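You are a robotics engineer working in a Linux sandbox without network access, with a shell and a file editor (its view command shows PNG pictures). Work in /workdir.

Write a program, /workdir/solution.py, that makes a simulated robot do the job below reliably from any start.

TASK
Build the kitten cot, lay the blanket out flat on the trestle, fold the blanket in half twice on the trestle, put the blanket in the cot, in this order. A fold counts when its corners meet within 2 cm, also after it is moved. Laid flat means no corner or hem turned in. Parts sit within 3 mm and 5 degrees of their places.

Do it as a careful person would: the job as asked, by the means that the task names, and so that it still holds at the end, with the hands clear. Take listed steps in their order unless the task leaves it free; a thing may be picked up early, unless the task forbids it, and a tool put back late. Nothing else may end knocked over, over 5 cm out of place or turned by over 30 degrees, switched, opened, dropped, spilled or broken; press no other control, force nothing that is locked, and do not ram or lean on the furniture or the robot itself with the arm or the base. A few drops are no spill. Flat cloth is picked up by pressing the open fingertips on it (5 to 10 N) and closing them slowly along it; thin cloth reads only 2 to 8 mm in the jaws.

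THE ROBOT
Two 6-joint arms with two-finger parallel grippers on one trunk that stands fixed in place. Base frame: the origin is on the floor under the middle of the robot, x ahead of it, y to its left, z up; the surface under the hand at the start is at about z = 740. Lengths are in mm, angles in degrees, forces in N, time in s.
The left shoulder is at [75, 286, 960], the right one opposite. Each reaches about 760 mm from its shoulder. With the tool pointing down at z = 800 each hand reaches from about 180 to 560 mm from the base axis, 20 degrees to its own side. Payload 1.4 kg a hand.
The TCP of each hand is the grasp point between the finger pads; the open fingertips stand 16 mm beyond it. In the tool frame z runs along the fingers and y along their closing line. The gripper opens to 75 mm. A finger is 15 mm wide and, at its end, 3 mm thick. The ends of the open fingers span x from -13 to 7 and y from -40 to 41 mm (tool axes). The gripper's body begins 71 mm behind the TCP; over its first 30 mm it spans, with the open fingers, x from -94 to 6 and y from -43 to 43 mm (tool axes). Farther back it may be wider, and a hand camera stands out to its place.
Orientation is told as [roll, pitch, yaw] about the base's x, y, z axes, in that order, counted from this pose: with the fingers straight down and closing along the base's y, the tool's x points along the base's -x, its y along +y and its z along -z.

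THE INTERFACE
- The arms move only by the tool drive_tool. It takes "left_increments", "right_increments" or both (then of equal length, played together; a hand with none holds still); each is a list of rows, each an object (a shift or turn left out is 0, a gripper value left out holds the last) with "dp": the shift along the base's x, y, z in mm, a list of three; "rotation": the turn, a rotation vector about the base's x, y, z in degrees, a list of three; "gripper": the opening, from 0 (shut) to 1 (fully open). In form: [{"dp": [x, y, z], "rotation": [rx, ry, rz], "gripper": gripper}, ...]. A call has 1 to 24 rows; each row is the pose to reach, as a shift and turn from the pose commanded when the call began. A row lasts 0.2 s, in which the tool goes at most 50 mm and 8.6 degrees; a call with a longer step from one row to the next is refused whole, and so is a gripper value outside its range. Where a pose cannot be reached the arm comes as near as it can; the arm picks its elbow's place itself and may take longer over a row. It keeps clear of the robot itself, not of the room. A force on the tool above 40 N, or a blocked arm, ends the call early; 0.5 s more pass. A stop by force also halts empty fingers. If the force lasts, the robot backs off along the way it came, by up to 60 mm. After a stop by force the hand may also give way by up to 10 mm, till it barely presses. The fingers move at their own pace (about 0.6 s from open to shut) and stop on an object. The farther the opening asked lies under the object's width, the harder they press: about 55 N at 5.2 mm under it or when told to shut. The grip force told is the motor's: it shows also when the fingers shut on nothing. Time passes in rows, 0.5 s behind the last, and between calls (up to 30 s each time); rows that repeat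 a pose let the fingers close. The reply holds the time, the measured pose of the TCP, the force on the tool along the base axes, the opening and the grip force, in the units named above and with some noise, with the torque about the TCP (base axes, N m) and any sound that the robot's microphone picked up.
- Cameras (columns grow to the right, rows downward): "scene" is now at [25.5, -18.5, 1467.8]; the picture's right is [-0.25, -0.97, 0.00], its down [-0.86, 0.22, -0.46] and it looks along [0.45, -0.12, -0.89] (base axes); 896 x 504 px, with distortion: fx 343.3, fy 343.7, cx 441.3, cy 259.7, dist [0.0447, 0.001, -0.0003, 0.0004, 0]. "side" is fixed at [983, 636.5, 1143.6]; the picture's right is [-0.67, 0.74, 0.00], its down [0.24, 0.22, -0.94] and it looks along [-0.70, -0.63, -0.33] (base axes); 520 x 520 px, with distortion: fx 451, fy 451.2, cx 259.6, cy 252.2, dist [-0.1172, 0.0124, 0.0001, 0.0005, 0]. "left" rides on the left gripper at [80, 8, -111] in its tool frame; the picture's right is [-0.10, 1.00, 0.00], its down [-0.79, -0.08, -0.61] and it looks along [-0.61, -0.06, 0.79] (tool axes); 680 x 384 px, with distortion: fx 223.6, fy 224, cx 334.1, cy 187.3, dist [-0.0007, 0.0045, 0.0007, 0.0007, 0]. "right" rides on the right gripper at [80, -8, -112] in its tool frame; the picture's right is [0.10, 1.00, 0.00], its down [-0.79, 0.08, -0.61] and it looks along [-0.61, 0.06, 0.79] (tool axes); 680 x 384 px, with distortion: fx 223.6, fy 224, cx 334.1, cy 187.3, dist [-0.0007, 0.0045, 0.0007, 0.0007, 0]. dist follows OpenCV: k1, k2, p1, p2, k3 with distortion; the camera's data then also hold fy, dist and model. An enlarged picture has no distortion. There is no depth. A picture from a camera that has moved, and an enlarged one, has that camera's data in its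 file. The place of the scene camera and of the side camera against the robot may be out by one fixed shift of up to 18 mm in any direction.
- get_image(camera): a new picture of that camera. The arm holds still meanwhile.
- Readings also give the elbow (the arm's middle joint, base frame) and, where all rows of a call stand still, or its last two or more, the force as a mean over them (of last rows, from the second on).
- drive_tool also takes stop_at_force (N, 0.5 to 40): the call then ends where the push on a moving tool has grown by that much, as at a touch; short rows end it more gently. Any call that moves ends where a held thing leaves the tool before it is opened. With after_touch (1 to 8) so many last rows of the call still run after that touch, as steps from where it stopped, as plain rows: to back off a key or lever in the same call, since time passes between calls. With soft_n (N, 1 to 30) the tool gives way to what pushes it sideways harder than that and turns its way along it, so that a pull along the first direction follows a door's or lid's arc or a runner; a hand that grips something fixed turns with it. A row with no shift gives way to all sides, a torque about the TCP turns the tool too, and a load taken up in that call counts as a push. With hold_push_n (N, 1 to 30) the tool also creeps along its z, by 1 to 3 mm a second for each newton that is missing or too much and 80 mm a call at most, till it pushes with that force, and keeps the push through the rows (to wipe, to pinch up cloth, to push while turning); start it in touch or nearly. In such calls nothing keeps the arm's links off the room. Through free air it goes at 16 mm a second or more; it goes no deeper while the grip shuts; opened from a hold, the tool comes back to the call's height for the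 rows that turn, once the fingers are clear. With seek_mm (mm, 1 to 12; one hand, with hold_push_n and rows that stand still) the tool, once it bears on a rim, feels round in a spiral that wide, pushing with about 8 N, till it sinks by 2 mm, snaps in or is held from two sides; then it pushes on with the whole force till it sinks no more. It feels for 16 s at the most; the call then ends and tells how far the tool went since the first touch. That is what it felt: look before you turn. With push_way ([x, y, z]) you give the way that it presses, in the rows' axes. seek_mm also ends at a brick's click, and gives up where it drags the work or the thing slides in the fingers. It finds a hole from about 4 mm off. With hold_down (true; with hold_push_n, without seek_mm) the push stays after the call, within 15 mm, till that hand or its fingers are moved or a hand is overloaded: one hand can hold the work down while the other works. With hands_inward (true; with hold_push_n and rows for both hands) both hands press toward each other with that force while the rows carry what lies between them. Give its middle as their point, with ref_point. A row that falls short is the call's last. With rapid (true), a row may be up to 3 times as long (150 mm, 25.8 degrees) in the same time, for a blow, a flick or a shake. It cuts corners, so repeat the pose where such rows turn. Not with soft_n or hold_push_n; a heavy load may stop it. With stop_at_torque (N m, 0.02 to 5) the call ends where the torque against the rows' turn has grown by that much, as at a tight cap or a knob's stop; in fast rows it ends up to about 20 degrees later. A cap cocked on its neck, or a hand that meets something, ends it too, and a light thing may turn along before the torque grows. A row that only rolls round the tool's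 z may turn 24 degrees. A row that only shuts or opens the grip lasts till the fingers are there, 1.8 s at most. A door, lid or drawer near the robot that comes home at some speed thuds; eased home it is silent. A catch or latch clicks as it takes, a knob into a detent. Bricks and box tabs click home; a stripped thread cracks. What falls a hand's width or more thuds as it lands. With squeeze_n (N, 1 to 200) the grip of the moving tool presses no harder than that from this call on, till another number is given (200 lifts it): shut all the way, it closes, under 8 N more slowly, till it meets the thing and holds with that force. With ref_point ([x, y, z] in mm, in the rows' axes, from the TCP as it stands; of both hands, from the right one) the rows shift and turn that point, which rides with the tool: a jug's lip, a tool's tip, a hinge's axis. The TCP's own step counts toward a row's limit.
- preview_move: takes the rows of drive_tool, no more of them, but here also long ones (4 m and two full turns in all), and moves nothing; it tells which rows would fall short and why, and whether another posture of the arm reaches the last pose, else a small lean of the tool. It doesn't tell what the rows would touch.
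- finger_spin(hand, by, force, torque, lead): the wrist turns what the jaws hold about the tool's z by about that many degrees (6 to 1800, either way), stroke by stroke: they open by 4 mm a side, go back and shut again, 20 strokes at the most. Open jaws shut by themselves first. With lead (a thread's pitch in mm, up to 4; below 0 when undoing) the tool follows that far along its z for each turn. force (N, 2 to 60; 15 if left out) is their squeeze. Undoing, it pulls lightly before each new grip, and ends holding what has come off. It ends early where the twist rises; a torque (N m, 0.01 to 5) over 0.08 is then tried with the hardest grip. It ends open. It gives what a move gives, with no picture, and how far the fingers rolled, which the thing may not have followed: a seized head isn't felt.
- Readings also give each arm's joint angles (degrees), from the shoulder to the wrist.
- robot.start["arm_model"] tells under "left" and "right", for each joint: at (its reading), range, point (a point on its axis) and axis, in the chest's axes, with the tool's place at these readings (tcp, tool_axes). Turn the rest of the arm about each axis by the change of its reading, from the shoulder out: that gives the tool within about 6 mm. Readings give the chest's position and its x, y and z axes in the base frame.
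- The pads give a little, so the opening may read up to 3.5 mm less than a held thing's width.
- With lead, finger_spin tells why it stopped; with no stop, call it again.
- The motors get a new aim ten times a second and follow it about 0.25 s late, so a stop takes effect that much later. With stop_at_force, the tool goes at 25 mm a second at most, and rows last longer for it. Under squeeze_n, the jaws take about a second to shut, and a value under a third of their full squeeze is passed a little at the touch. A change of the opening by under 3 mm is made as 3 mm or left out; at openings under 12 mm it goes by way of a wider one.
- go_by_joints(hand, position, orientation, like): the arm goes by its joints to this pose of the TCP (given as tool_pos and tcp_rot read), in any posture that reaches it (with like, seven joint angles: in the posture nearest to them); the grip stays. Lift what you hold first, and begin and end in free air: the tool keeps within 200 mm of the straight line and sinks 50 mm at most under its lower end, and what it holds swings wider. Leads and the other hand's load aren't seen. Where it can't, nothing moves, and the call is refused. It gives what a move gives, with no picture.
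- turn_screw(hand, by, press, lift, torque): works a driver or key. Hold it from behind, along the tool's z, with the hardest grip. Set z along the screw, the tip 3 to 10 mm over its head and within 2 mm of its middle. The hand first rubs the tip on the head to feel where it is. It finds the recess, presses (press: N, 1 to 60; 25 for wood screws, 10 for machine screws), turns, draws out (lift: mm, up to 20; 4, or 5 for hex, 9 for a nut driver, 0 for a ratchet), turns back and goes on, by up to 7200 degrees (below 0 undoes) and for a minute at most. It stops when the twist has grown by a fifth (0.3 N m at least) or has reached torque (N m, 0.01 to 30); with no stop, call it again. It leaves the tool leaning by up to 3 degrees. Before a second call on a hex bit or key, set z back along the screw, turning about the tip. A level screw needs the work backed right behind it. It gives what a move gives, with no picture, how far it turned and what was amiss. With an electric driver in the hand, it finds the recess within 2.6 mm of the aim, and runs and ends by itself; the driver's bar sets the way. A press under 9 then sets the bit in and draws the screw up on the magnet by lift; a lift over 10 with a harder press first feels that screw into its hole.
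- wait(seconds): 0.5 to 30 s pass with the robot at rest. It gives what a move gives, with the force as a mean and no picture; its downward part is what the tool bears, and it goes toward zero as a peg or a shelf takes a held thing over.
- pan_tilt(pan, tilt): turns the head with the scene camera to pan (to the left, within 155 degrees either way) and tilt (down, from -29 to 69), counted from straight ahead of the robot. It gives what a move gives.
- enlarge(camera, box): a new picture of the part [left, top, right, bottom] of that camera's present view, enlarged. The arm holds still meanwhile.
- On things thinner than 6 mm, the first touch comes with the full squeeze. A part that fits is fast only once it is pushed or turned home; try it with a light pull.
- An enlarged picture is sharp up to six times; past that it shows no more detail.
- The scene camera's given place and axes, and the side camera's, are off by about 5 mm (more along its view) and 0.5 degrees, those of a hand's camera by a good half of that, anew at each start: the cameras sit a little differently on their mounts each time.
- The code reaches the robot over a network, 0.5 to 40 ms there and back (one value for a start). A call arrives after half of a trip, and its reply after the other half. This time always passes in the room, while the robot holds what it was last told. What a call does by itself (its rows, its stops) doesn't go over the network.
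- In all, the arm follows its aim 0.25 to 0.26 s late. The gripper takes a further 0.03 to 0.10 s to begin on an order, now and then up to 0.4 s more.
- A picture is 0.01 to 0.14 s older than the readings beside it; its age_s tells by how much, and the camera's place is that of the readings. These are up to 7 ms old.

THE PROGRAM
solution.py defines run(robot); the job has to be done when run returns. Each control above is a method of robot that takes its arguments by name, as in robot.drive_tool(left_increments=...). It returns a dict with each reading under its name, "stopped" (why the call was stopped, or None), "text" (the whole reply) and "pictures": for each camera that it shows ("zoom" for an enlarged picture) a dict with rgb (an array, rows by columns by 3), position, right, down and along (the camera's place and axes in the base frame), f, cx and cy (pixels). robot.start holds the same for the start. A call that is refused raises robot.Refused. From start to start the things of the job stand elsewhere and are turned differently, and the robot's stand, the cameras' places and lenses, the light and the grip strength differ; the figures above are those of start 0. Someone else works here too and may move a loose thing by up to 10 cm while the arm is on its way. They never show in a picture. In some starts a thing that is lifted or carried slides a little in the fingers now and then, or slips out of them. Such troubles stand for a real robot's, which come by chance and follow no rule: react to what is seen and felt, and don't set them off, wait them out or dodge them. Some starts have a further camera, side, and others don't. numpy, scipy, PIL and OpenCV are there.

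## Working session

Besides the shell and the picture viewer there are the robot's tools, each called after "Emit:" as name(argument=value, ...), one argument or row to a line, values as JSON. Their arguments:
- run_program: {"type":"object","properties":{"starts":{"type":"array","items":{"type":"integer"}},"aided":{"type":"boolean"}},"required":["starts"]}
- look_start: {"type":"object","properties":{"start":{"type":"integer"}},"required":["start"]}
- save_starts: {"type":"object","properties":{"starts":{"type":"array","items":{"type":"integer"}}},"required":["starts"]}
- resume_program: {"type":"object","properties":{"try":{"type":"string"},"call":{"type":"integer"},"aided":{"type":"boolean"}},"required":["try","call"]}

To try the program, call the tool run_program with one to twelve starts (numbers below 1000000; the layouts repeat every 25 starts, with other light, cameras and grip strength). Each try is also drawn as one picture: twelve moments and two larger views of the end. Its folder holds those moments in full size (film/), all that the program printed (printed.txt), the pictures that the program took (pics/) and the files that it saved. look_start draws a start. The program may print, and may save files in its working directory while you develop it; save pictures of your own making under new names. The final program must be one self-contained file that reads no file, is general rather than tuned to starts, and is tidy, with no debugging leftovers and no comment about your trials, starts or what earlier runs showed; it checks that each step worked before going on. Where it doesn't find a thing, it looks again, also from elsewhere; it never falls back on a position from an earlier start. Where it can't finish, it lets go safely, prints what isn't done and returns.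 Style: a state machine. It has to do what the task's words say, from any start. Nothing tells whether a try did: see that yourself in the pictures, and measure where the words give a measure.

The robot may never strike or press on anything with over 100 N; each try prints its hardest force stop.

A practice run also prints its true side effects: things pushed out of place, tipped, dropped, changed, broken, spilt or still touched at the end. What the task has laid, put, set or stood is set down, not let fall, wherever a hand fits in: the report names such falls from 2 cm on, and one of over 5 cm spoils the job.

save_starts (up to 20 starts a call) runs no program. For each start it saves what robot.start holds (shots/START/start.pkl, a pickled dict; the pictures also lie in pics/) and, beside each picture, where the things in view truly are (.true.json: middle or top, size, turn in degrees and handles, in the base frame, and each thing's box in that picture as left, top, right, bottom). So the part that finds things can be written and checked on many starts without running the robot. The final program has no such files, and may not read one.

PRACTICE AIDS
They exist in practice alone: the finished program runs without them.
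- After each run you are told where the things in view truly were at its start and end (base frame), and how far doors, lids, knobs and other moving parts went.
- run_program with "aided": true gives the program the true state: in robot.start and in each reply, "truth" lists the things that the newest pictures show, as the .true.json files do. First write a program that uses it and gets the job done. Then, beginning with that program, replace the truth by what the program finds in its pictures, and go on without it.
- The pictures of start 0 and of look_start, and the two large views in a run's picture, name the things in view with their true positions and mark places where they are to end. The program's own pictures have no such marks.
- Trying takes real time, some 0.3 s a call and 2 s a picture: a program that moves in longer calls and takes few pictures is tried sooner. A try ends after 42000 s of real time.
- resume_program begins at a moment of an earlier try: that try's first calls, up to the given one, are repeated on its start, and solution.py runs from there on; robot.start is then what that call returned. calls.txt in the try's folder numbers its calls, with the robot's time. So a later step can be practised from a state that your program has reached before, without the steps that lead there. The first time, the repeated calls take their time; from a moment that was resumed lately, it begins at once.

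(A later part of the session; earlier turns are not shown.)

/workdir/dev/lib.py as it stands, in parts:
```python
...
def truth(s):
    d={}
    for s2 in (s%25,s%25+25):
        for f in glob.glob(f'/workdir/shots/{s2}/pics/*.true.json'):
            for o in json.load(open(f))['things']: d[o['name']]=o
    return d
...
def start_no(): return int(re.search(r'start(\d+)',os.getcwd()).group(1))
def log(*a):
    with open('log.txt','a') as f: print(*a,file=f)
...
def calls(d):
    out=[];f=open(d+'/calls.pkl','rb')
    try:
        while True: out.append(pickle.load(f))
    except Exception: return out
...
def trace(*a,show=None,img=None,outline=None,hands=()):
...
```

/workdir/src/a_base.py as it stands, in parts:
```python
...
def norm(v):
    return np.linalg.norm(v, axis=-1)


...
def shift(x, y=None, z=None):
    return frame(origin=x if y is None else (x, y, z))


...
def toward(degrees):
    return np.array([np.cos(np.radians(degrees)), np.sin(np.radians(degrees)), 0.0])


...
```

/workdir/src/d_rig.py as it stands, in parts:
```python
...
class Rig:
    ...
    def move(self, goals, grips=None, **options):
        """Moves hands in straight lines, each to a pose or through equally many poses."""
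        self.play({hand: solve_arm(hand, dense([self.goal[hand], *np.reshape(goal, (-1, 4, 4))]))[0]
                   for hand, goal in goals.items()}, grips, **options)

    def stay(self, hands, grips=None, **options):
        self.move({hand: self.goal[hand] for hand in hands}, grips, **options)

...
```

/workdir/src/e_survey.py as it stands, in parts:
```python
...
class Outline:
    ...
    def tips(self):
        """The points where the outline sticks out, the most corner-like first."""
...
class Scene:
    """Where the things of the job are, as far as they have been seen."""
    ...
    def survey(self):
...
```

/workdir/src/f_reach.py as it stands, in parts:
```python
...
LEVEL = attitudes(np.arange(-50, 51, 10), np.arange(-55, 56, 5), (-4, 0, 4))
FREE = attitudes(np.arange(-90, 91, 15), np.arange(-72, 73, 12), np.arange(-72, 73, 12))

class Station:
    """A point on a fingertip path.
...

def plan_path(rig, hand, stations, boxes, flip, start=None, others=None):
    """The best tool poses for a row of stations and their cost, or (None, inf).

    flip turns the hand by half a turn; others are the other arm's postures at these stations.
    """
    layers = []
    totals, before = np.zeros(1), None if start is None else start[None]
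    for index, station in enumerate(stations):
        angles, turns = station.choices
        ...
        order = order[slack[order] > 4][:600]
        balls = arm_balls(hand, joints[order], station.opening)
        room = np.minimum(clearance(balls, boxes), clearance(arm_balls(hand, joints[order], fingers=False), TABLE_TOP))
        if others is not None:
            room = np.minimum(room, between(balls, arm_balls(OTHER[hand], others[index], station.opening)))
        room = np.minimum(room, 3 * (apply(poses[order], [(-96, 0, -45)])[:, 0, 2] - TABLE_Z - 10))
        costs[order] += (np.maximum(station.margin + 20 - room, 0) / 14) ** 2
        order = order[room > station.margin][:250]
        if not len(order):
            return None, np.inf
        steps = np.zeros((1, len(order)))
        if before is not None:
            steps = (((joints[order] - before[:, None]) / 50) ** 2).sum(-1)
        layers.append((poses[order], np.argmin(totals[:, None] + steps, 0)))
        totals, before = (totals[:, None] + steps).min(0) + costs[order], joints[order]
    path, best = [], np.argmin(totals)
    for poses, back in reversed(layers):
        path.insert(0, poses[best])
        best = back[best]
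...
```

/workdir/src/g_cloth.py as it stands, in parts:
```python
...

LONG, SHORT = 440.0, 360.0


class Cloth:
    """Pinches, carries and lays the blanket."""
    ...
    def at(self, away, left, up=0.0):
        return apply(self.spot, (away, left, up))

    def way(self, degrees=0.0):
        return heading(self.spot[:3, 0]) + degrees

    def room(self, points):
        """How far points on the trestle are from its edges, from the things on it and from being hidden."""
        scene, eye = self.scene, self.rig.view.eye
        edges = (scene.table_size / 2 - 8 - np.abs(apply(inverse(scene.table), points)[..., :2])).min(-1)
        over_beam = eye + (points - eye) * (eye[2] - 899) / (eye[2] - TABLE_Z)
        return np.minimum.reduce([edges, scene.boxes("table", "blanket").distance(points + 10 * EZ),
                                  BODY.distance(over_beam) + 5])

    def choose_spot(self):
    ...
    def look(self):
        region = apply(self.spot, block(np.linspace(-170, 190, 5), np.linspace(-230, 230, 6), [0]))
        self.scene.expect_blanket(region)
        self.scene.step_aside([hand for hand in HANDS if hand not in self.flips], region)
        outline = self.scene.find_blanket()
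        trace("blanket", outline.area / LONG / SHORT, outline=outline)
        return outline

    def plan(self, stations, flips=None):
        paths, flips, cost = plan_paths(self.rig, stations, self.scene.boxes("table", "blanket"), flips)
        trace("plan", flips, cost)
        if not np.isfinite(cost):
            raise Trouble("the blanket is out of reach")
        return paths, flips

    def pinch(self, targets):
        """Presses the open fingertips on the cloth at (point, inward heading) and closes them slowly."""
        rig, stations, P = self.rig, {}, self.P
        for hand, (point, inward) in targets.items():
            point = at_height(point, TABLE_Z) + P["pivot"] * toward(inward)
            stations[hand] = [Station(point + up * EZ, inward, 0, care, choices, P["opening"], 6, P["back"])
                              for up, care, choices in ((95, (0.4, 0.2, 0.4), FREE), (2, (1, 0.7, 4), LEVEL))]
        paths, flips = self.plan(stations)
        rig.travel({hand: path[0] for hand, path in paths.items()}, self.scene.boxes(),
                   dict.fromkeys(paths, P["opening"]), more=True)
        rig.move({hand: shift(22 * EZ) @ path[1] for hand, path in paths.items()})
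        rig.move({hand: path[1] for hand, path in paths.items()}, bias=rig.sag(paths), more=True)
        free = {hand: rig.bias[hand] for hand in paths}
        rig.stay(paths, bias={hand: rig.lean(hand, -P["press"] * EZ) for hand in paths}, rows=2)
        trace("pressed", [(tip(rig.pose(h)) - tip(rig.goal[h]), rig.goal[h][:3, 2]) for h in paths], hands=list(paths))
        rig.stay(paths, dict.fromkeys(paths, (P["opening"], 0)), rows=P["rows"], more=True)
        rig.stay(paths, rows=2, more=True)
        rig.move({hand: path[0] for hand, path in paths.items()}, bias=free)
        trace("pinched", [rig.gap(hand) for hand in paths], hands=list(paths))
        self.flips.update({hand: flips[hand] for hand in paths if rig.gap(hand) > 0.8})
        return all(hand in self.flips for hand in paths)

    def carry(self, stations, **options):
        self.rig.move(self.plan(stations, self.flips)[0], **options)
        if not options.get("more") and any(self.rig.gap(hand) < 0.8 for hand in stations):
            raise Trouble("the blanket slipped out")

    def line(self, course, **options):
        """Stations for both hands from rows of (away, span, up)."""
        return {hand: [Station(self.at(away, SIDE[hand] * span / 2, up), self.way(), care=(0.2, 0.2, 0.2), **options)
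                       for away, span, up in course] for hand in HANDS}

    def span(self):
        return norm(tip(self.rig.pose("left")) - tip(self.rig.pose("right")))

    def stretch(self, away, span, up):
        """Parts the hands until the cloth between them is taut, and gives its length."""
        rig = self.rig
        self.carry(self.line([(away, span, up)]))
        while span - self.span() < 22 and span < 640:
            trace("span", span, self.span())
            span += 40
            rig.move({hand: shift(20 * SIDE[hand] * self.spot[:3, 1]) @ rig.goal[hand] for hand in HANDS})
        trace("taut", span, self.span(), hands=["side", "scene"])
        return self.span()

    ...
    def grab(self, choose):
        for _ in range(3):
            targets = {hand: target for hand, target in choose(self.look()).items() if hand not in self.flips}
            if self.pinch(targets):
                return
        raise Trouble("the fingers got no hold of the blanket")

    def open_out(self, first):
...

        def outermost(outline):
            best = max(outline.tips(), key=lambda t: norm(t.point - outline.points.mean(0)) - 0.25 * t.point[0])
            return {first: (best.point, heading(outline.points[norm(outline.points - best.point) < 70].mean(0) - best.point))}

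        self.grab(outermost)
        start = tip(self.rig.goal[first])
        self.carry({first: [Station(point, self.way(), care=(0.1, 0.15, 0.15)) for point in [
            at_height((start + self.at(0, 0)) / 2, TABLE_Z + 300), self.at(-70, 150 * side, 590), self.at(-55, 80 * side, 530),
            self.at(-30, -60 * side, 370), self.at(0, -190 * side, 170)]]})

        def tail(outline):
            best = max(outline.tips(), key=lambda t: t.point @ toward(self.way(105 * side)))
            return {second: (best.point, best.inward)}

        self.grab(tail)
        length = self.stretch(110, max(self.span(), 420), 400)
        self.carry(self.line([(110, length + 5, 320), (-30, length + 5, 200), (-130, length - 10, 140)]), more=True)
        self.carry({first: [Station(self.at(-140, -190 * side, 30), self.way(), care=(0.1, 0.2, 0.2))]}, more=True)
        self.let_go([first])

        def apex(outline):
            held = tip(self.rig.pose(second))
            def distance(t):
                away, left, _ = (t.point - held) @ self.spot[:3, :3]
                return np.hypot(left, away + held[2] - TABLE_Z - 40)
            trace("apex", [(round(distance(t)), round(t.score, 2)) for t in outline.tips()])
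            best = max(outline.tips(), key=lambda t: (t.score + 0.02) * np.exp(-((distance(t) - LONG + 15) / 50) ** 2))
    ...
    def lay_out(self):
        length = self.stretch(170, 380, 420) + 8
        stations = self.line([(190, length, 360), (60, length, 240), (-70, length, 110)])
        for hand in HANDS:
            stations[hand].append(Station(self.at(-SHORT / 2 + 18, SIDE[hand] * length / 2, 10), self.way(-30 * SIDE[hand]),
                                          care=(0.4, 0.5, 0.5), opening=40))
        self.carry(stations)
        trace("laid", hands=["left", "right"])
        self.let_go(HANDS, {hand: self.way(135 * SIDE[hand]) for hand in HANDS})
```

View /tmp/m.png

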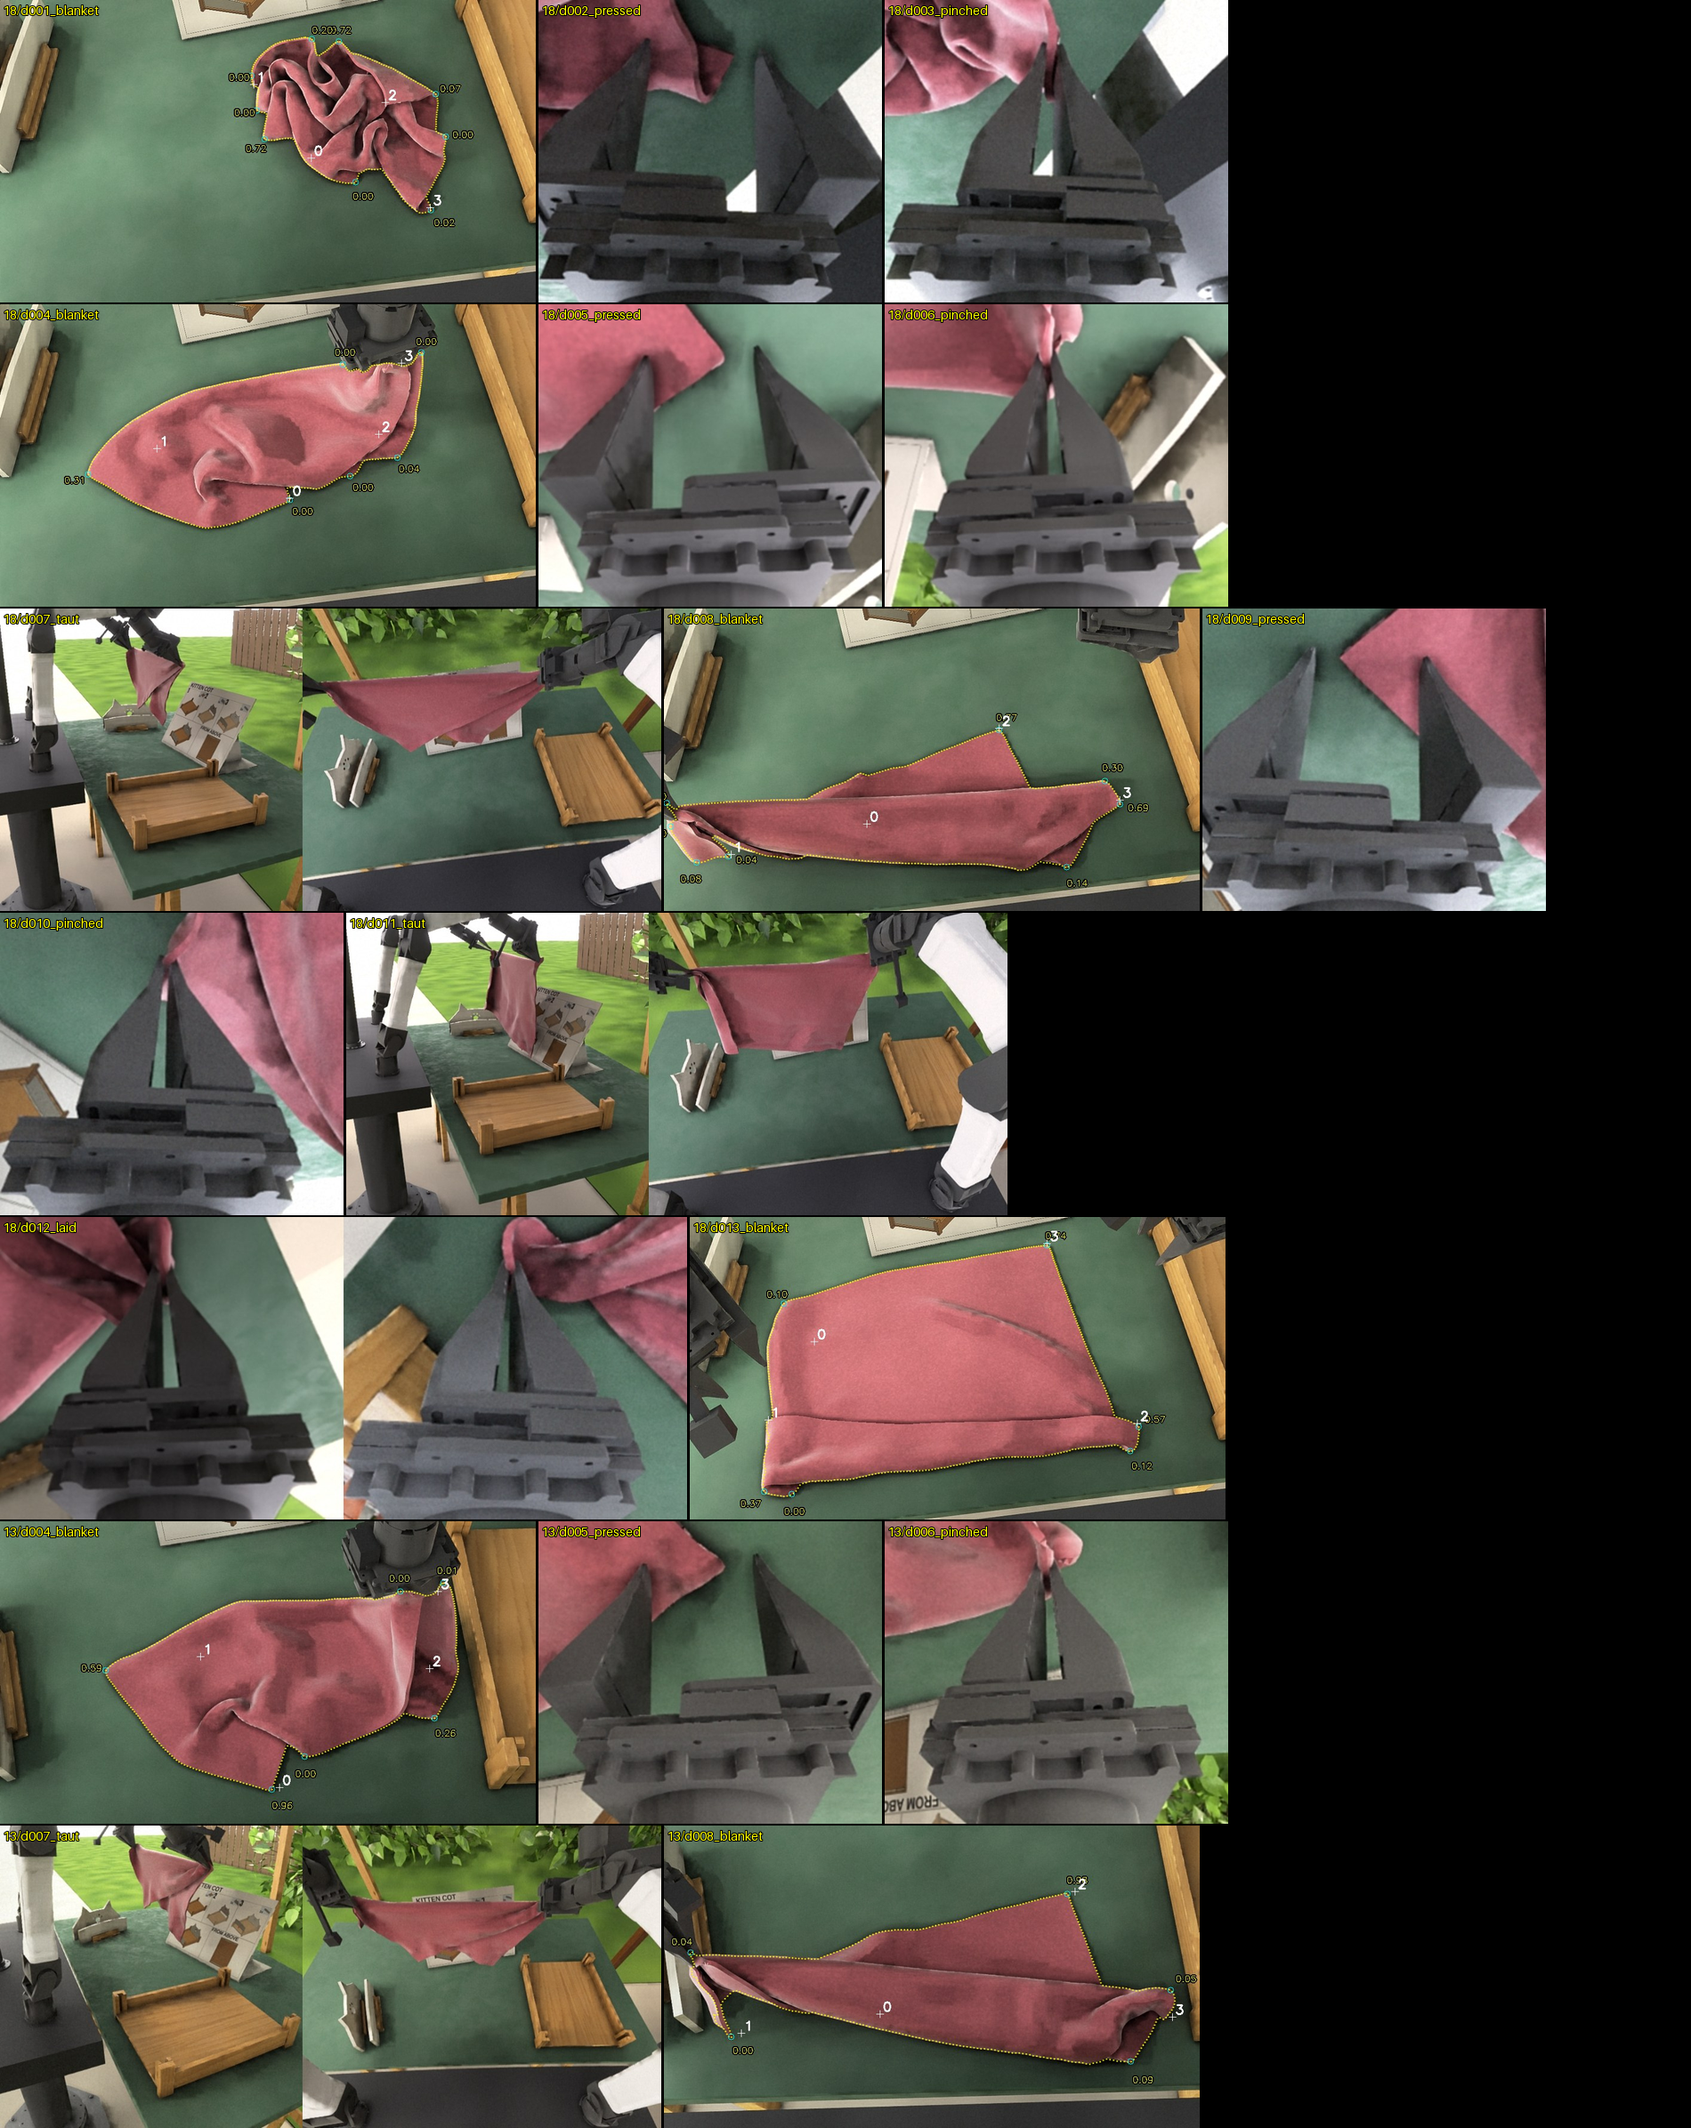

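```bash
cd /workdir; cat > /tmp/sz.py <<'E'
import sys; sys.path.insert(0,'/workdir/dev')
from lib import *
for d in sorted(glob.glob(sys.argv[1])):
    if not os.path.exists(d+'/calls.pkl'): continue
    C=[o['own_corners'] for c in calls(d) for o in c[3].get('truth',[]) if o['name']=='blanket']
    if C:
        C=np.array(C); print(d,norm(C-np.roll(C,-1,1)).max(0),norm(C-np.roll(C,2,1)).max(0)[:2])
E
python /tmp/sz.py 'runs/0*' | tail -14; python - <<'E'
import sys; sys.path.insert(0,'/workdir/dev')
from lib import *
c=calls('runs/011_start18'); print([o for o in c[-1][3]['truth'] if o['name']=='blanket']); print(truth(18)['blanket'])
c=calls('runs/011_start13'); print([r['gripper'] for r in c[49][2]['right_increments']]); print(c[49][3]['text'][-600:])
E
```

```text
runs/006_start39 [127.  182.  166.3 200. ] [128.1 306. ]
runs/006_start47 [147.2 163.9 161.6 185.2] [ 80.2 314.8]
runs/006_start64 [127.  182.  166.3 200. ] [128.1 306. ]
runs/007_start1 [147.3 253.5 142.4 190.5] [189.5 318.6]
runs/010_start0 [114.6 155.7 167.8 208.2] [ 90.3 308. ]
runs/010_start13 [146.8 165.5 172.6 178.6] [105.2 311.7]
runs/010_start14 [127.  182.  166.3 200. ] [128.1 306. ]
runs/010_start17 [136.8 163.2 159.  179.3] [100.1 300.5]
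runs/010_start18 [146.2 203.8 151.6 173.1] [129.7 308.5]
runs/010_start22 [147.1 163.9 161.6 184.6] [ 79.3 314.8]
runs/010_start3 [144.4 163.  165.6 175.9] [102.  303.9]
runs/010_start8 [105.7 158.  161.7 212.1] [106.2 302.2]
runs/011_start13 [242.2 490.8 382.8 482. ] [584.  580.5]
runs/011_start18 [269.4 489.7 375.9 476.3] [510.9 508.8]
[{'name': 'blanket', 'centre': [384.0, 61.0, 746.0], 'corners': [[246.0, -202.0, 748.0], [592.0, -151.0, 743.0], [517.0, 263.0, 756.0], [244.0, 256.0, 757.0]], 'top_z': 774.0, 'own_corners': [[454.0, 217.0, 743.0], [339.0, 269.0, 747.0], [272.0, -216.0, 757.0], [592.0, -151.0, 743.0]], 'lies_open': 0.7}]
{'name': 'blanket', 'centre': [435.0, -99.0, 764.0], 'corners': [[436.0, -244.0, 749.0], [546.0, -28.0, 772.0], [411.0, 15.0, 743.0], [278.0, -197.0, 743.0]], 'top_z': 812.0, 'own_corners': [[366.0, -48.0, 747.0], [493.0, 24.0, 754.0], [411.0, -156.0, 803.0], [278.0, -197.0, 743.0]], 'lies_open': 0.23, 'box': [-21, 148, 146, 248]}
[0.6857142857142857, 0.5714285714285715, 0.45714285714285724, 0.34285714285714286, 0.22857142857142862, 0.11428571428571435, 0.0, 0.0, 0.0, 0.0, 0.0, 0.0, 0.0, 0.0]
grasp_force: 0.1
left_joint angles: [-98.3, -13.9, 0.0, 96.7, 81.1, 88.6, 1.8]
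left_elbow: [66.0, 257.0, 1216.2]
right_tool_pos: [275.0, -65.4, 851.6]
right_tcp_rot: [-2.6, 0.0, 105.5]
right_contact_force: [-1.0, -1.2, -2.7]
right_ft_torque: [0.02, -0.12, 0.07]
right_finger_gap: 6.2
right_grasp_force: 21.3
right_joint angles: [54.5, 20.2, 0.0, 111.0, 46.8, 91.7, -51.0]
right_elbow: [124.9, -209.1, 1208.1]
right joints allow a turn about the tool's z of: [180.0, -60.0]
chest position: [0.1, -0.0, 959.9]
chest axes: [[1.0, 0.0, 0.0], [0.0, 1.0, 0.0], [0.0, 0.0, 1.0]]
head pan, tilt: [-1.0, 55.0]
```

```bash
cd /workdir; python - <<'E'
p='/workdir/src/f_reach.py'; s=open(p).read()
s=s.replace("np.arange(-90, 91, 15), np.arange(-72, 73, 12), np.arange(-72, 73, 12))","np.arange(-90, 91, 15), *[(-110, -95, -80, -65, -50, -36, -24, -12, 0, 12, 24, 36, 50, 65, 80, 95, 110)] * 2)")
s=s.replace('''        if not len(order):
            return None, np.inf''','''        if not len(order):
            WHY.append((hand, flip, index, len(room), round(room.max(initial=-99))))
            return None, np.inf''')
s=s.replace("def plan_path(","WHY = []\ndef plan_path(",1)
open(p,'w').write(s)
p='/workdir/src/g_cloth.py'; s=open(p).read()
s=s.replace("440.0, 360.0\n",'''510.0, 390.0


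def trailing(length, laid, friction=0.45):
    """How far beyond a cloth's free end, and how high, it is held so that a part of it lies taut."""
    pull, hanging = friction * laid + 1e-3, length - laid
    return laid + pull * np.arcsinh(hanging / pull), np.hypot(hanging, pull) - pull
''')
s=s.replace('''        trace("plan", flips, cost)
''','''        if not np.isfinite(cost): trace("plan", WHY[-6:])
        WHY.clear()
''')
s=s.replace('''        rig.stay(paths, dict.fromkeys(paths, (P["opening"], 0)), rows=P["rows"], more=True)
        rig.stay(paths, rows=2, more=True)
''','''        rig.move({hand: shift(-2 * EZ) @ path[1] for hand, path in paths.items()},
                 dict.fromkeys(paths, (P["opening"], 8)), rows=P["rows"], more=True)
        rig.stay(paths, dict.fromkeys(paths, 0), rows=2, more=True)
''')
s=s.replace('''self.at(-70, 150 * side, 590), self.at(-55, 80 * side, 530),
            self.at(-30, -60 * side, 370), self.at(0, -190 * side, 170)]]})''','''self.at(-70, 170 * side, 650), self.at(-60, 60 * side, 590),
            self.at(-40, -90 * side, 490), self.at(0, -250 * side, 330)]]})''')
s=s.replace('''        length = self.stretch(110, max(self.span(), 420), 400)
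        self.carry(self.line([(110, length + 5, 320), (-30, length + 5, 200), (-130, length - 10, 140)]), more=True)
        self.carry({first: [Station(self.at(-140, -190 * side, 30), self.way(), care=(0.1, 0.2, 0.2))]}, more=True)
''','''        length = self.stretch(120, max(self.span(), 500), 400)
        self.carry(self.line([(120, length, 340), (50, length, 290), (-60, length, 210), (-110, length - 20, 160)]), more=True)
        self.carry({first: [Station(self.at(-160, -220 * side, 40), self.way(), care=(0.1, 0.2, 0.2))]}, more=True)
''')
s=s.replace('''        length = self.stretch(170, 380, 420) + 8
        stations = self.line([(190, length, 360), (60, length, 240), (-70, length, 110)])
''','''        length = min(self.stretch(150, 440, 450) + self.P["taut"], LONG)
        far = SHORT / 2 + 10
        stations = self.line([(far, length, SHORT + 10)] + [(far - run, length, up) for run, up in (
            trailing(SHORT - 15, laid) for laid in (20, 80, 160, 250))])
''')
s=s.replace("rows=7)","rows=7, taut=0)")
s=s.replace('''        self.carry(stations)
        trace("laid"''','''        self.carry({hand: course[:1] for hand, course in stations.items()})
        trace("hanging", hands=["side", "scene"])
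        self.carry({hand: course[1:] for hand, course in stations.items()})
        trace("laid"''')
s=s.replace('trace("taut", span, self.span(), hands=["side", "scene"])','trace("taut", span, self.span(), hands=["scene"])')
s=s.replace("care=(0.4, 0.5, 0.5), opening=40))","care=(0.4, 0.5, 0.5), opening=20, margin=3))")
s=s.replace("np.linspace(-170, 190, 5), np.linspace(-230, 230, 6)","np.linspace(-190, 210, 5), np.linspace(-265, 265, 6)")
s=s.replace('''            trace("span", span, self.span())
''','')
s=s.replace(''' for h in paths], hands=list(paths))
        rig.move({hand: shift(-2''',''' for h in paths])
        rig.move({hand: shift(-2''')
open(p,'w').write(s)
E
cat > solution.py <<'E'
import sys; sys.path.insert(0,'/workdir/dev')
from lib import *
@guard
def run(robot):
    g=Rig(robot); sc=Scene(g); sc.survey(); c=Cloth(g,sc); c.choose_spot()
    c.P['taut']=(0,-20)[start_no()%2]
    c.open_out('right'); c.lay_out()
    def near(o):
        return {h:(t.point,t.inward) for h in HANDS for t in [max(o.tips(),key=lambda t:t.point@toward(c.way(135*SIDE[h])))]}
    c.grab(near); c.lay_out(); c.look()
E
cat > dev/lg.sh <<'E'
#!/bin/sh
# usage: lg.sh run [tail] [width]
for d in /workdir/runs/$1*; do echo "== ${d##*/}"; grep -v "] hand \|calibration \|postures\|] cot \[\|] leaflet \[\|] rack \[" $d/log.txt | sed 's/np.float64//g; s/array//g; s/ d[0-9]*_[a-z_0-9]*.jpg//; s/, /,/g; s/  */ /g' | cut -c1-${3:-200} | tail -${2:-30}; done
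E
chmod +x dev/lg.sh
```

```text
(no output)
```

Emit:
run_program(
  starts=[13,18,1,16,22,10],
  aided=true,
)

```text
start 13: the program ran to its end; ended at 198 s after 110 calls; force stops 0; side effects: none; picture: runs/012_start13/film.png
truly, at the start (base frame, mm): headboard middle [379.0, 435.0, 820.0], turned 20.0 degrees; footboard middle [396.0, 388.0, 781.0], turned 20.0 degrees; blanket middle [426.0, 14.0, 764.0], its own corners [[366.0, 67.0, 743.0], [500.0, 126.0, 754.0], [414.0, -8.0, 799.0], [269.0, -83.0, 743.0]], 23% lying open; trestle top [580.0, 50.0, 740.0], turned -90.0 degrees; cot top [435.0, -370.0, 768.0], turned -90.0 degrees; board rack middle [387.0, 411.0, 753.0], turned 20.0 degrees; kitten cot middle [435.0, -370.0, 782.0], turned -90.0 degrees
truly, at the end (base frame, mm): headboard middle [379.0, 435.0, 820.0], turned 20.0 degrees; footboard middle [396.0, 388.0, 781.0], turned 20.0 degrees; blanket middle [392.0, 67.0, 743.0], its own corners [[576.0, 323.0, 745.0], [197.0, 321.0, 749.0], [185.0, -177.0, 749.0], [571.0, -194.0, 745.0]], 96% lying open; trestle top [580.0, 50.0, 740.0], turned -90.0 degrees; cot top [435.0, -370.0, 768.0], turned -90.0 degrees; board rack middle [387.0, 411.0, 753.0], turned 20.0 degrees; kitten cot middle [435.0, -370.0, 782.0], turned -90.0 degrees; cot leaflet middle [755.0, 17.0, 873.0], turned -80.0 degrees

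start 18: the program ran to its end; ended at 195 s after 110 calls; force stops 0; side effects: none; picture: runs/012_start18/film.png
truly, at the start (base frame, mm): headboard middle [534.0, 410.0, 820.0], turned -5.0 degrees; footboard middle [529.0, 360.0, 781.0], turned -5.0 degrees; blanket middle [435.0, -99.0, 764.0], its own corners [[366.0, -48.0, 747.0], [493.0, 24.0, 754.0], [411.0, -156.0, 803.0], [278.0, -197.0, 743.0]], 23% lying open; trestle top [580.0, -50.0, 740.0], turned -90.0 degrees; cot top [435.0, -470.0, 768.0], turned -90.0 degrees; board rack middle [532.0, 385.0, 753.0], turned -5.0 degrees; kitten cot middle [435.0, -470.0, 782.0], turned -90.0 degrees
truly, at the end (base frame, mm): headboard middle [534.0, 410.0, 820.0], turned -5.0 degrees; footboard middle [529.0, 360.0, 781.0], turned -5.0 degrees; blanket middle [331.0, 17.0, 749.0], its own corners [[371.0, 137.0, 743.0], [205.0, 253.0, 747.0], [515.0, -62.0, 743.0], [219.0, -279.0, 762.0]], 47% lying open; trestle top [580.0, -50.0, 740.0], turned -90.0 degrees; cot top [435.0, -470.0, 768.0], turned -90.0 degrees; kitten cot middle [435.0, -470.0, 782.0], turned -90.0 degrees; board rack middle [532.0, 385.0, 753.0], turned -5.0 degrees

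start 1: the program ran to its end; ended at 136 s after 71 calls; force stops 0; side effects: kb blanket is still touched; picture: runs/012_start1/film.png
truly, at the start (base frame, mm): headboard middle [470.0, 336.0, 820.0], turned 25.0 degrees; footboard middle [492.0, 290.0, 781.0], turned 25.0 degrees; blanket middle [458.0, -65.0, 763.0], its own corners [[430.0, 16.0, 743.0], [577.0, 16.0, 752.0], [407.0, -172.0, 749.0], [282.0, -104.0, 743.0]], 25% lying open; trestle top [580.0, -50.0, 740.0], turned -90.0 degrees; cot top [435.0, -470.0, 768.0], turned -90.0 degrees; board rack middle [481.0, 313.0, 753.0], turned 25.0 degrees; kitten cot middle [435.0, -470.0, 782.0], turned -90.0 degrees
truly, at the end (base frame, mm): headboard middle [470.0, 336.0, 820.0], turned 25.0 degrees; footboard middle [492.0, 290.0, 781.0], turned 25.0 degrees; blanket middle [332.0, 6.0, 777.0], its own corners [[374.0, 164.0, 743.0], [306.0, 250.0, 791.0], [437.0, -168.0, 745.0], [297.0, -278.0, 744.0]], 30% lying open; trestle top [580.0, -50.0, 740.0], turned -90.0 degrees; cot top [435.0, -470.0, 768.0], turned -90.0 degrees; board rack middle [481.0, 313.0, 753.0], turned 25.0 degrees; kitten cot middle [435.0, -470.0, 782.0], turned -90.0 degrees; cot leaflet middle [759.0, -4.0, 873.0], turned -89.0 degrees

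start 16: the program ran to its end; ended at 135 s after 66 calls; force stops 0; side effects: kb blanket is still touched; picture: runs/012_start16/film.png
truly, at the start (base frame, mm): headboard middle [420.0, 360.0, 820.0], turned -15.0 degrees; footboard middle [408.0, 312.0, 781.0], turned -15.0 degrees; blanket middle [416.0, 75.0, 765.0], its own corners [[394.0, 155.0, 743.0], [506.0, 173.0, 753.0], [376.0, 68.0, 774.0], [251.0, 5.0, 743.0]], 22% lying open; trestle top [580.0, 50.0, 740.0], turned -90.0 degrees; cot top [435.0, -370.0, 768.0], turned -90.0 degrees; board rack middle [414.0, 336.0, 753.0], turned -15.0 degrees; kitten cot middle [435.0, -370.0, 782.0], turned -90.0 degrees
truly, at the end (base frame, mm): headboard middle [420.0, 360.0, 820.0], turned -15.0 degrees; footboard middle [408.0, 312.0, 781.0], turned -15.0 degrees; blanket middle [277.0, 77.0, 777.0], its own corners [[219.0, 233.0, 743.0], [251.0, 269.0, 801.0], [396.0, -95.0, 744.0], [225.0, -216.0, 750.0]], 32% lying open; trestle top [580.0, 50.0, 740.0], turned -90.0 degrees; cot top [435.0, -370.0, 768.0], turned -90.0 degrees; board rack middle [414.0, 336.0, 753.0], turned -15.0 degrees; kitten cot middle [435.0, -370.0, 782.0], turned -90.0 degrees

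start 22: the program ran to its end; ended at 141 s after 79 calls; force stops 0; side effects: kb blanket is still touched; picture: runs/012_start22/film.png
truly, at the start (base frame, mm): headboard middle [476.0, 365.0, 820.0], turned 3.0 degrees; footboard middle [479.0, 315.0, 781.0], turned 3.0 degrees; blanket middle [464.0, 49.0, 764.0], its own corners [[435.0, 126.0, 743.0], [582.0, 124.0, 749.0], [436.0, 60.0, 787.0], [286.0, 17.0, 745.0]], 21% lying open; trestle top [580.0, 50.0, 740.0], turned -90.0 degrees; cot top [435.0, -370.0, 768.0], turned -90.0 degrees; board rack middle [478.0, 340.0, 753.0], turned 3.0 degrees; kitten cot middle [435.0, -370.0, 782.0], turned -90.0 degrees
truly, at the end (base frame, mm): headboard middle [476.0, 365.0, 820.0], turned 3.0 degrees; footboard middle [479.0, 315.0, 781.0], turned 3.0 degrees; blanket middle [599.0, 62.0, 1025.0], its own corners [[554.0, 209.0, 1066.0], [593.0, 198.0, 907.0], [592.0, -226.0, 1131.0], [574.0, -55.0, 800.0]], 17% lying open; trestle top [580.0, 50.0, 740.0], turned -90.0 degrees; cot top [435.0, -370.0, 768.0], turned -90.0 degrees; board rack middle [478.0, 340.0, 753.0], turned 3.0 degrees; cot leaflet middle [724.0, 52.0, 873.0], turned -80.0 degrees; kitten cot middle [435.0, -370.0, 782.0], turned -90.0 degrees

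start 10: the program ran to its end; ended at 161 s after 78 calls; force stops 0; side effects: kb blanket is still touched; picture: runs/012_start10/film.png
truly, at the start (base frame, mm): headboard middle [463.0, 463.0, 820.0], turned -6.0 degrees; footboard middle [457.0, 413.0, 781.0], turned -6.0 degrees; blanket middle [383.0, -77.0, 764.0], its own corners [[328.0, -23.0, 744.0], [468.0, 27.0, 755.0], [359.0, -96.0, 789.0], [228.0, -168.0, 743.0]], 23% lying open; trestle top [530.0, 0.0, 740.0], turned -90.0 degrees; cot top [385.0, -420.0, 768.0], turned -90.0 degrees; board rack middle [460.0, 438.0, 753.0], turned -6.0 degrees; kitten cot middle [385.0, -420.0, 782.0], turned -90.0 degrees
truly, at the end (base frame, mm): headboard middle [463.0, 463.0, 820.0], turned -6.0 degrees; footboard middle [457.0, 413.0, 781.0], turned -6.0 degrees; blanket middle [241.0, 28.0, 753.0], its own corners [[206.0, 156.0, 742.0], [222.0, 174.0, 755.0], [441.0, -129.0, 743.0], [196.0, -261.0, 743.0]], 46% lying open; trestle top [530.0, 0.0, 740.0], turned -90.0 degrees; cot top [385.0, -420.0, 768.0], turned -90.0 degrees; kitten cot middle [385.0, -420.0, 782.0], turned -90.0 degrees; board rack middle [460.0, 438.0, 753.0], turned -6.0 degrees
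```

```bash
cd /workdir; dev/lg.sh 012 | grep -v "pressed\|hanging\|laid"; python /tmp/sz.py 'runs/012*'
```

```text
== 012_start1
[44 t=77.1 r=87] spot [420.4 -29.9 740. ] -0.37 19.93 
[45 t=77.1 r=89] blanket 0.26 TRUE [[430,16,743],[577,16,752],[407,-172,749],[282,-104,743]] 0.25
[50 t=90.6 r=128] pinched [3.8] TRUE [[430,16,743],[577,16,752],[407,-173,749],[297,-98,831]] 0.26
[55 t=97.6 r=172] blanket 0.52 TRUE [[516,-101,743],[376,-100,743],[359,-320,754],[419,-273,1072]] 0.25
[60 t=115.0 r=268] pinched [4.2] TRUE [[490,-60,743],[343,-61,746],[361,-320,754],[419,-273,1072]] 0.25
[64 t=120.0 r=299] taut 580 541.29 TRUE [[544,136,946],[557,257,1018],[554,-186,840],[541,-295,1130]] 0.16
[68 t=128.8 r=359] blanket 0.34 TRUE [[353,165,743],[301,251,794],[459,-178,743],[295,-280,745]] 0.30
[68 t=128.8 r=359] apex [(475,(0.95)),(509,(0.5)),(475,(0.24)),(94,(0.01)),(169,(0.0)),(225,(0.0)),(210,(0.0)),(140,(0.0))] 
 # 71 drive_tool 136.4 ['stopped in row 7 (right hand): the held thing left the tool; the commanded pose is now the measured one']
EXC Trouble('a move was stopped: stopped in row 7 (right hand): the held thing left the tool; the commanded pose is now the measured one') [('run',7),('open_out',160),('grab',123),('pinch',80),('move'
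== 012_start10
[41 t=67.6 r=79] spot [358.9 3.7 740. ] -0.21 4.00 
[42 t=67.6 r=81] blanket 0.25 TRUE [[328,-23,744],[468,27,755],[359,-96,789],[228,-168,743]] 0.23
[47 t=90.2 r=190] pinched [4.7] TRUE [[328,-23,743],[468,27,755],[335,-122,791],[218,-165,830]] 0.24
[52 t=97.8 r=239] blanket 0.42 TRUE [[323,-120,743],[387,-22,743],[377,-266,750],[347,-261,1061]] 0.22
[56 t=118.6 r=373] pinched [5.6] TRUE [[325,-89,743],[397,31,743],[377,-266,750],[347,-261,1061]] 0.22
[59 t=122.4 r=399] taut 540 510.89 TRUE [[456,183,940],[462,262,1024],[484,-95,859],[469,-265,1119]] 0.14
[63 t=131.8 r=452] blanket 0.37 TRUE [[147,202,745],[237,198,792],[400,-101,743],[201,-209,743]] 0.36
[63 t=131.8 r=452] apex [(432,(0.94)),(458,(0.89)),(459,(0.71)),(50,(0.25)),(99,(0.01)),(221,(0.0)),(224,(0.0))] 
[67 t=146.7 r=527] pinched [4.3] TRUE [[150,206,743],[237,197,793],[404,-100,743],[202,-207,822]] 0.32
[71 t=151.8 r=551] taut 520 480.52 TRUE [[491,158,993],[499,190,1073],[539,-117,927],[501,-237,1165]] 0.12
 # 75 drive_tool 158.0 ["right hand out of reach,approached as far as the arm can: row 18 (row 18: the arm would meet the robot's body; short by 5.0 mm and 1.0 degrees)"]
 # 78 drive_tool 161.0 ['stops so far: 1',"stopped in row 11 (right hand): the arm was blocked (arm near the robot's body); the commanded pose is now the measured one"]
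EXC Trouble("a move was stopped: stopped in row 11 (right hand): the arm was blocked (arm near the robot's body); the commanded pose is now the measured one") [('run',7),('lay_out',174),('let_go',116)
== 012_start13
[44 t=74.2 r=85] spot [416.8 72.6 740. ] 0.44 20.26 
[45 t=74.2 r=86] blanket 0.26 TRUE [[366,67,743],[500,126,754],[414,-8,799],[269,-83,743]] 0.23
[50 t=94.0 r=156] pinched [7.8] TRUE [[366,67,743],[500,126,754],[399,-28,801],[277,-79,830]] 0.25
[55 t=101.5 r=200] blanket 0.58 TRUE [[360,-51,743],[426,168,743],[302,-217,775],[413,-183,1066]] 0.28
[59 t=111.8 r=264] pinched [5.0] TRUE [[356,-42,744],[417,176,805],[304,-218,777],[413,-183,1066]] 0.26
[64 t=117.6 r=302] taut 620 583.97 TRUE [[530,195,891],[596,336,1142],[549,-45,878],[535,-222,1129]] 0.16
[70 t=126.7 r=377] blanket 0.33 TRUE [[398,243,745],[344,394,856],[409,-44,747],[255,-163,747]] 0.30
[70 t=126.7 r=377] apex [(442,(0.89)),(532,(0.23)),(443,(0.06)),(226,(0.05)),(138,(0.0)),(240,(0.0)),(230,(0.0))] 
[74 t=135.4 r=449] pinched [2.5] TRUE [[408,250,745],[331,401,855],[393,-29,848],[296,-156,743]] 0.31
[78 t=140.7 r=476] taut 520 491.11 TRUE [[483,353,948],[573,307,1117],[552,-176,1196],[592,-118,816]] 0.12
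[89 t=153.1 r=529] blanket 0.74 TRUE [[422,371,746],[293,297,749],[242,-175,752],[581,-118,745]] 0.73
[95 t=180.9 r=665] pinched [2.5,7.8] TRUE [[433,369,746],[268,312,830],[238,-174,854],[539,-132,745]] 0.69
[99 t=186.4 r=695] taut 520 486.02 TRUE [[619,319,841],[572,313,1209],[551,-203,1181],[553,-188,856]] 0.12
[110 t=197.7 r=747] blanket 0.98 TRUE [[576,323,745],[197,321,749],[185,-177,749],[571,-194,745]] 0.96
== 012_start16
[43 t=73.5 r=84] spot [390.1 23.3 740. ] 0.44 -3.61 
[44 t=73.5 r=86] blanket 0.24 TRUE [[394,155,743],[506,173,753],[376,68,774],[251,5,743]] 0.22
[49 t=91.8 r=167] pinched [6.6] TRUE [[394,155,743],[506,173,753],[358,49,781],[254,-3,837]] 0.23
[54 t=98.8 r=207] blanket 0.45 TRUE [[291,-106,743],[420,2,743],[448,-216,777],[380,-253,1072]] 0.27
[59 t=121.1 r=363] pinched [4.3] TRUE [[314,-102,743],[457,52,748],[448,-215,778],[380,-253,1071]] 0.28
[62 t=124.8 r=393] taut 540 516.07 TRUE [[508,170,906],[527,286,1040],[528,-99,868],[501,-261,1131]] 0.14
[66 t=135.0 r=466] blanket 0.36 TRUE [[219,233,743],[251,269,801],[396,-95,744],[225,-216,750]] 0.32
[66 t=135.0 r=466] apex [(424,(0.97)),(485,(0.96)),(59,(0.81)),(137,(0.44)),(473,(0.3)),(102,(0.09)),(217,(0.0)),(329,(0.0)),(230,(0.0))] 
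[66 t=135.0 r=466] plan [('right',0,1,600,2),('right',1,1,319,3)] 
EXC Trouble('the blanket is out of reach') [('run',7),('open_out',160),('grab',123),('pinch',69),('plan',59)]
== 012_start18
[43 t=70.6 r=82] spot [407.8 0.9 740. ] -0.20 11.52 
[44 t=70.6 r=84] blanket 0.26 TRUE [[366,-48,747],[493,24,754],[411,-156,803],[278,-197,743]] 0.23
[49 t=89.7 r=166] pinched [7.4] TRUE [[366,-48,746],[493,24,754],[399,-171,800],[289,-195,832]] 0.25
[54 t=97.1 r=209] blanket 0.54 TRUE [[357,-133,743],[399,132,745],[335,-327,809],[406,-246,1065]] 0.27
[58 t=112.6 r=320] pinched [4.2] TRUE [[359,-132,743],[393,117,828],[319,-320,773],[406,-246,1065]] 0.27
[64 t=118.9 r=359] taut 660 628.25 TRUE [[522,79,845],[529,314,1136],[560,-90,913],[530,-310,1125]] 0.16
[68 t=128.4 r=420] blanket 0.33 TRUE [[397,34,743],[307,299,902],[394,-56,743],[237,-264,749]] 0.31
[68 t=128.4 r=420] apex [(359,(0.9)),(413,(0.82)),(570,(0.79)),(554,(0.08)),(472,(0.0)),(224,(0.0)),(233,(0.0))] 
[72 t=139.4 r=480] pinched [4.2] TRUE [[397,34,743],[307,299,902],[395,-56,743],[236,-245,844]] 0.29
[79 t=147.4 r=527] taut 640 613.46 TRUE [[519,79,903],[553,304,1182],[583,-88,952],[541,-295,1173]] 0.14
[88 t=158.4 r=573] blanket 0.46 TRUE [[402,61,743],[220,261,748],[512,-96,743],[213,-263,750]] 0.44
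[94 t=176.5 r=657] pinched [5.4,2.6] TRUE [[401,62,743],[231,248,848],[496,-82,743],[235,-262,849]] 0.43
[101 t=184.3 r=701] taut 640 622.67 TRUE [[536,91,888],[543,301,1188],[569,-52,912],[543,-320,1183]] 0.17
[110 t=194.9 r=753] blanket 0.48 TRUE [[371,137,743],[205,253,747],[515,-62,743],[219,-279,762]] 0.47
== 012_start22
[44 t=74.2 r=87] spot [390.3 27.3 740. ] -0.50 -3.95 
[45 t=74.2 r=89] blanket 0.22 TRUE [[435,126,743],[582,124,749],[436,60,787],[286,17,745]] 0.21
[50 t=88.6 r=137] pinched [5.8] TRUE [[435,126,743],[582,124,749],[413,24,772],[299,15,831]] 0.25
[55 t=95.7 r=181] blanket 0.55 TRUE [[330,-25,748],[257,42,743],[465,-281,773],[389,-223,1075]] 0.27
[60 t=111.5 r=275] pinched [4.8] TRUE [[317,43,764],[237,39,743],[462,-286,775],[389,-223,1075]] 0.29
[62 t=114.3 r=298] taut 500 471.46 TRUE [[465,198,1046],[487,320,919],[495,-174,824],[505,-211,1133]] 0.10
[66 t=123.9 r=367] blanket 0.49 TRUE [[282,166,821],[424,293,784],[468,-175,743],[210,-166,767]] 0.50
[66 t=123.9 r=367] apex [(514,(0.9)),(101,(0.17)),(256,(0.01)),(421,(0.01)),(269,(0.0)),(286,(0.0)),(389,(0.0)),(433,(0.0)),(203,(0.0))] 
[70 t=132.5 r=428] pinched [3.3] TRUE [[282,164,822],[426,297,772],[451,-158,828],[238,-171,767]] 0.47
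[76 t=139.5 r=477] taut 600 561.59 TRUE [[505,225,1119],[565,189,981],[542,-253,1178],[537,-44,878]] 0.15
[79 t=141.1 r=488] plan [('right',0,3,600,-1)] 
EXC Trouble('the blanket is out of reach') [('run',7),('lay_out',172),('carry',86),('plan',59)]
runs/012_start1 [147.3 498.5 333.5 480.3] [383.5 563.5]
runs/012_start10 [149.1 397.6 314.5 488.3] [397.7 535.5]
runs/012_start13 [379.  517.2 390.7 518. ] [634.7 636.5]
runs/012_start16 [210.2 424.9 312.4 492.7] [372.7 555.1]
runs/012_start18 [376.1 467.8 385.5 508.2] [256.7 624.1]
runs/012_start22 [202.3 503.1 374.  448.8] [483.  573.6]
```

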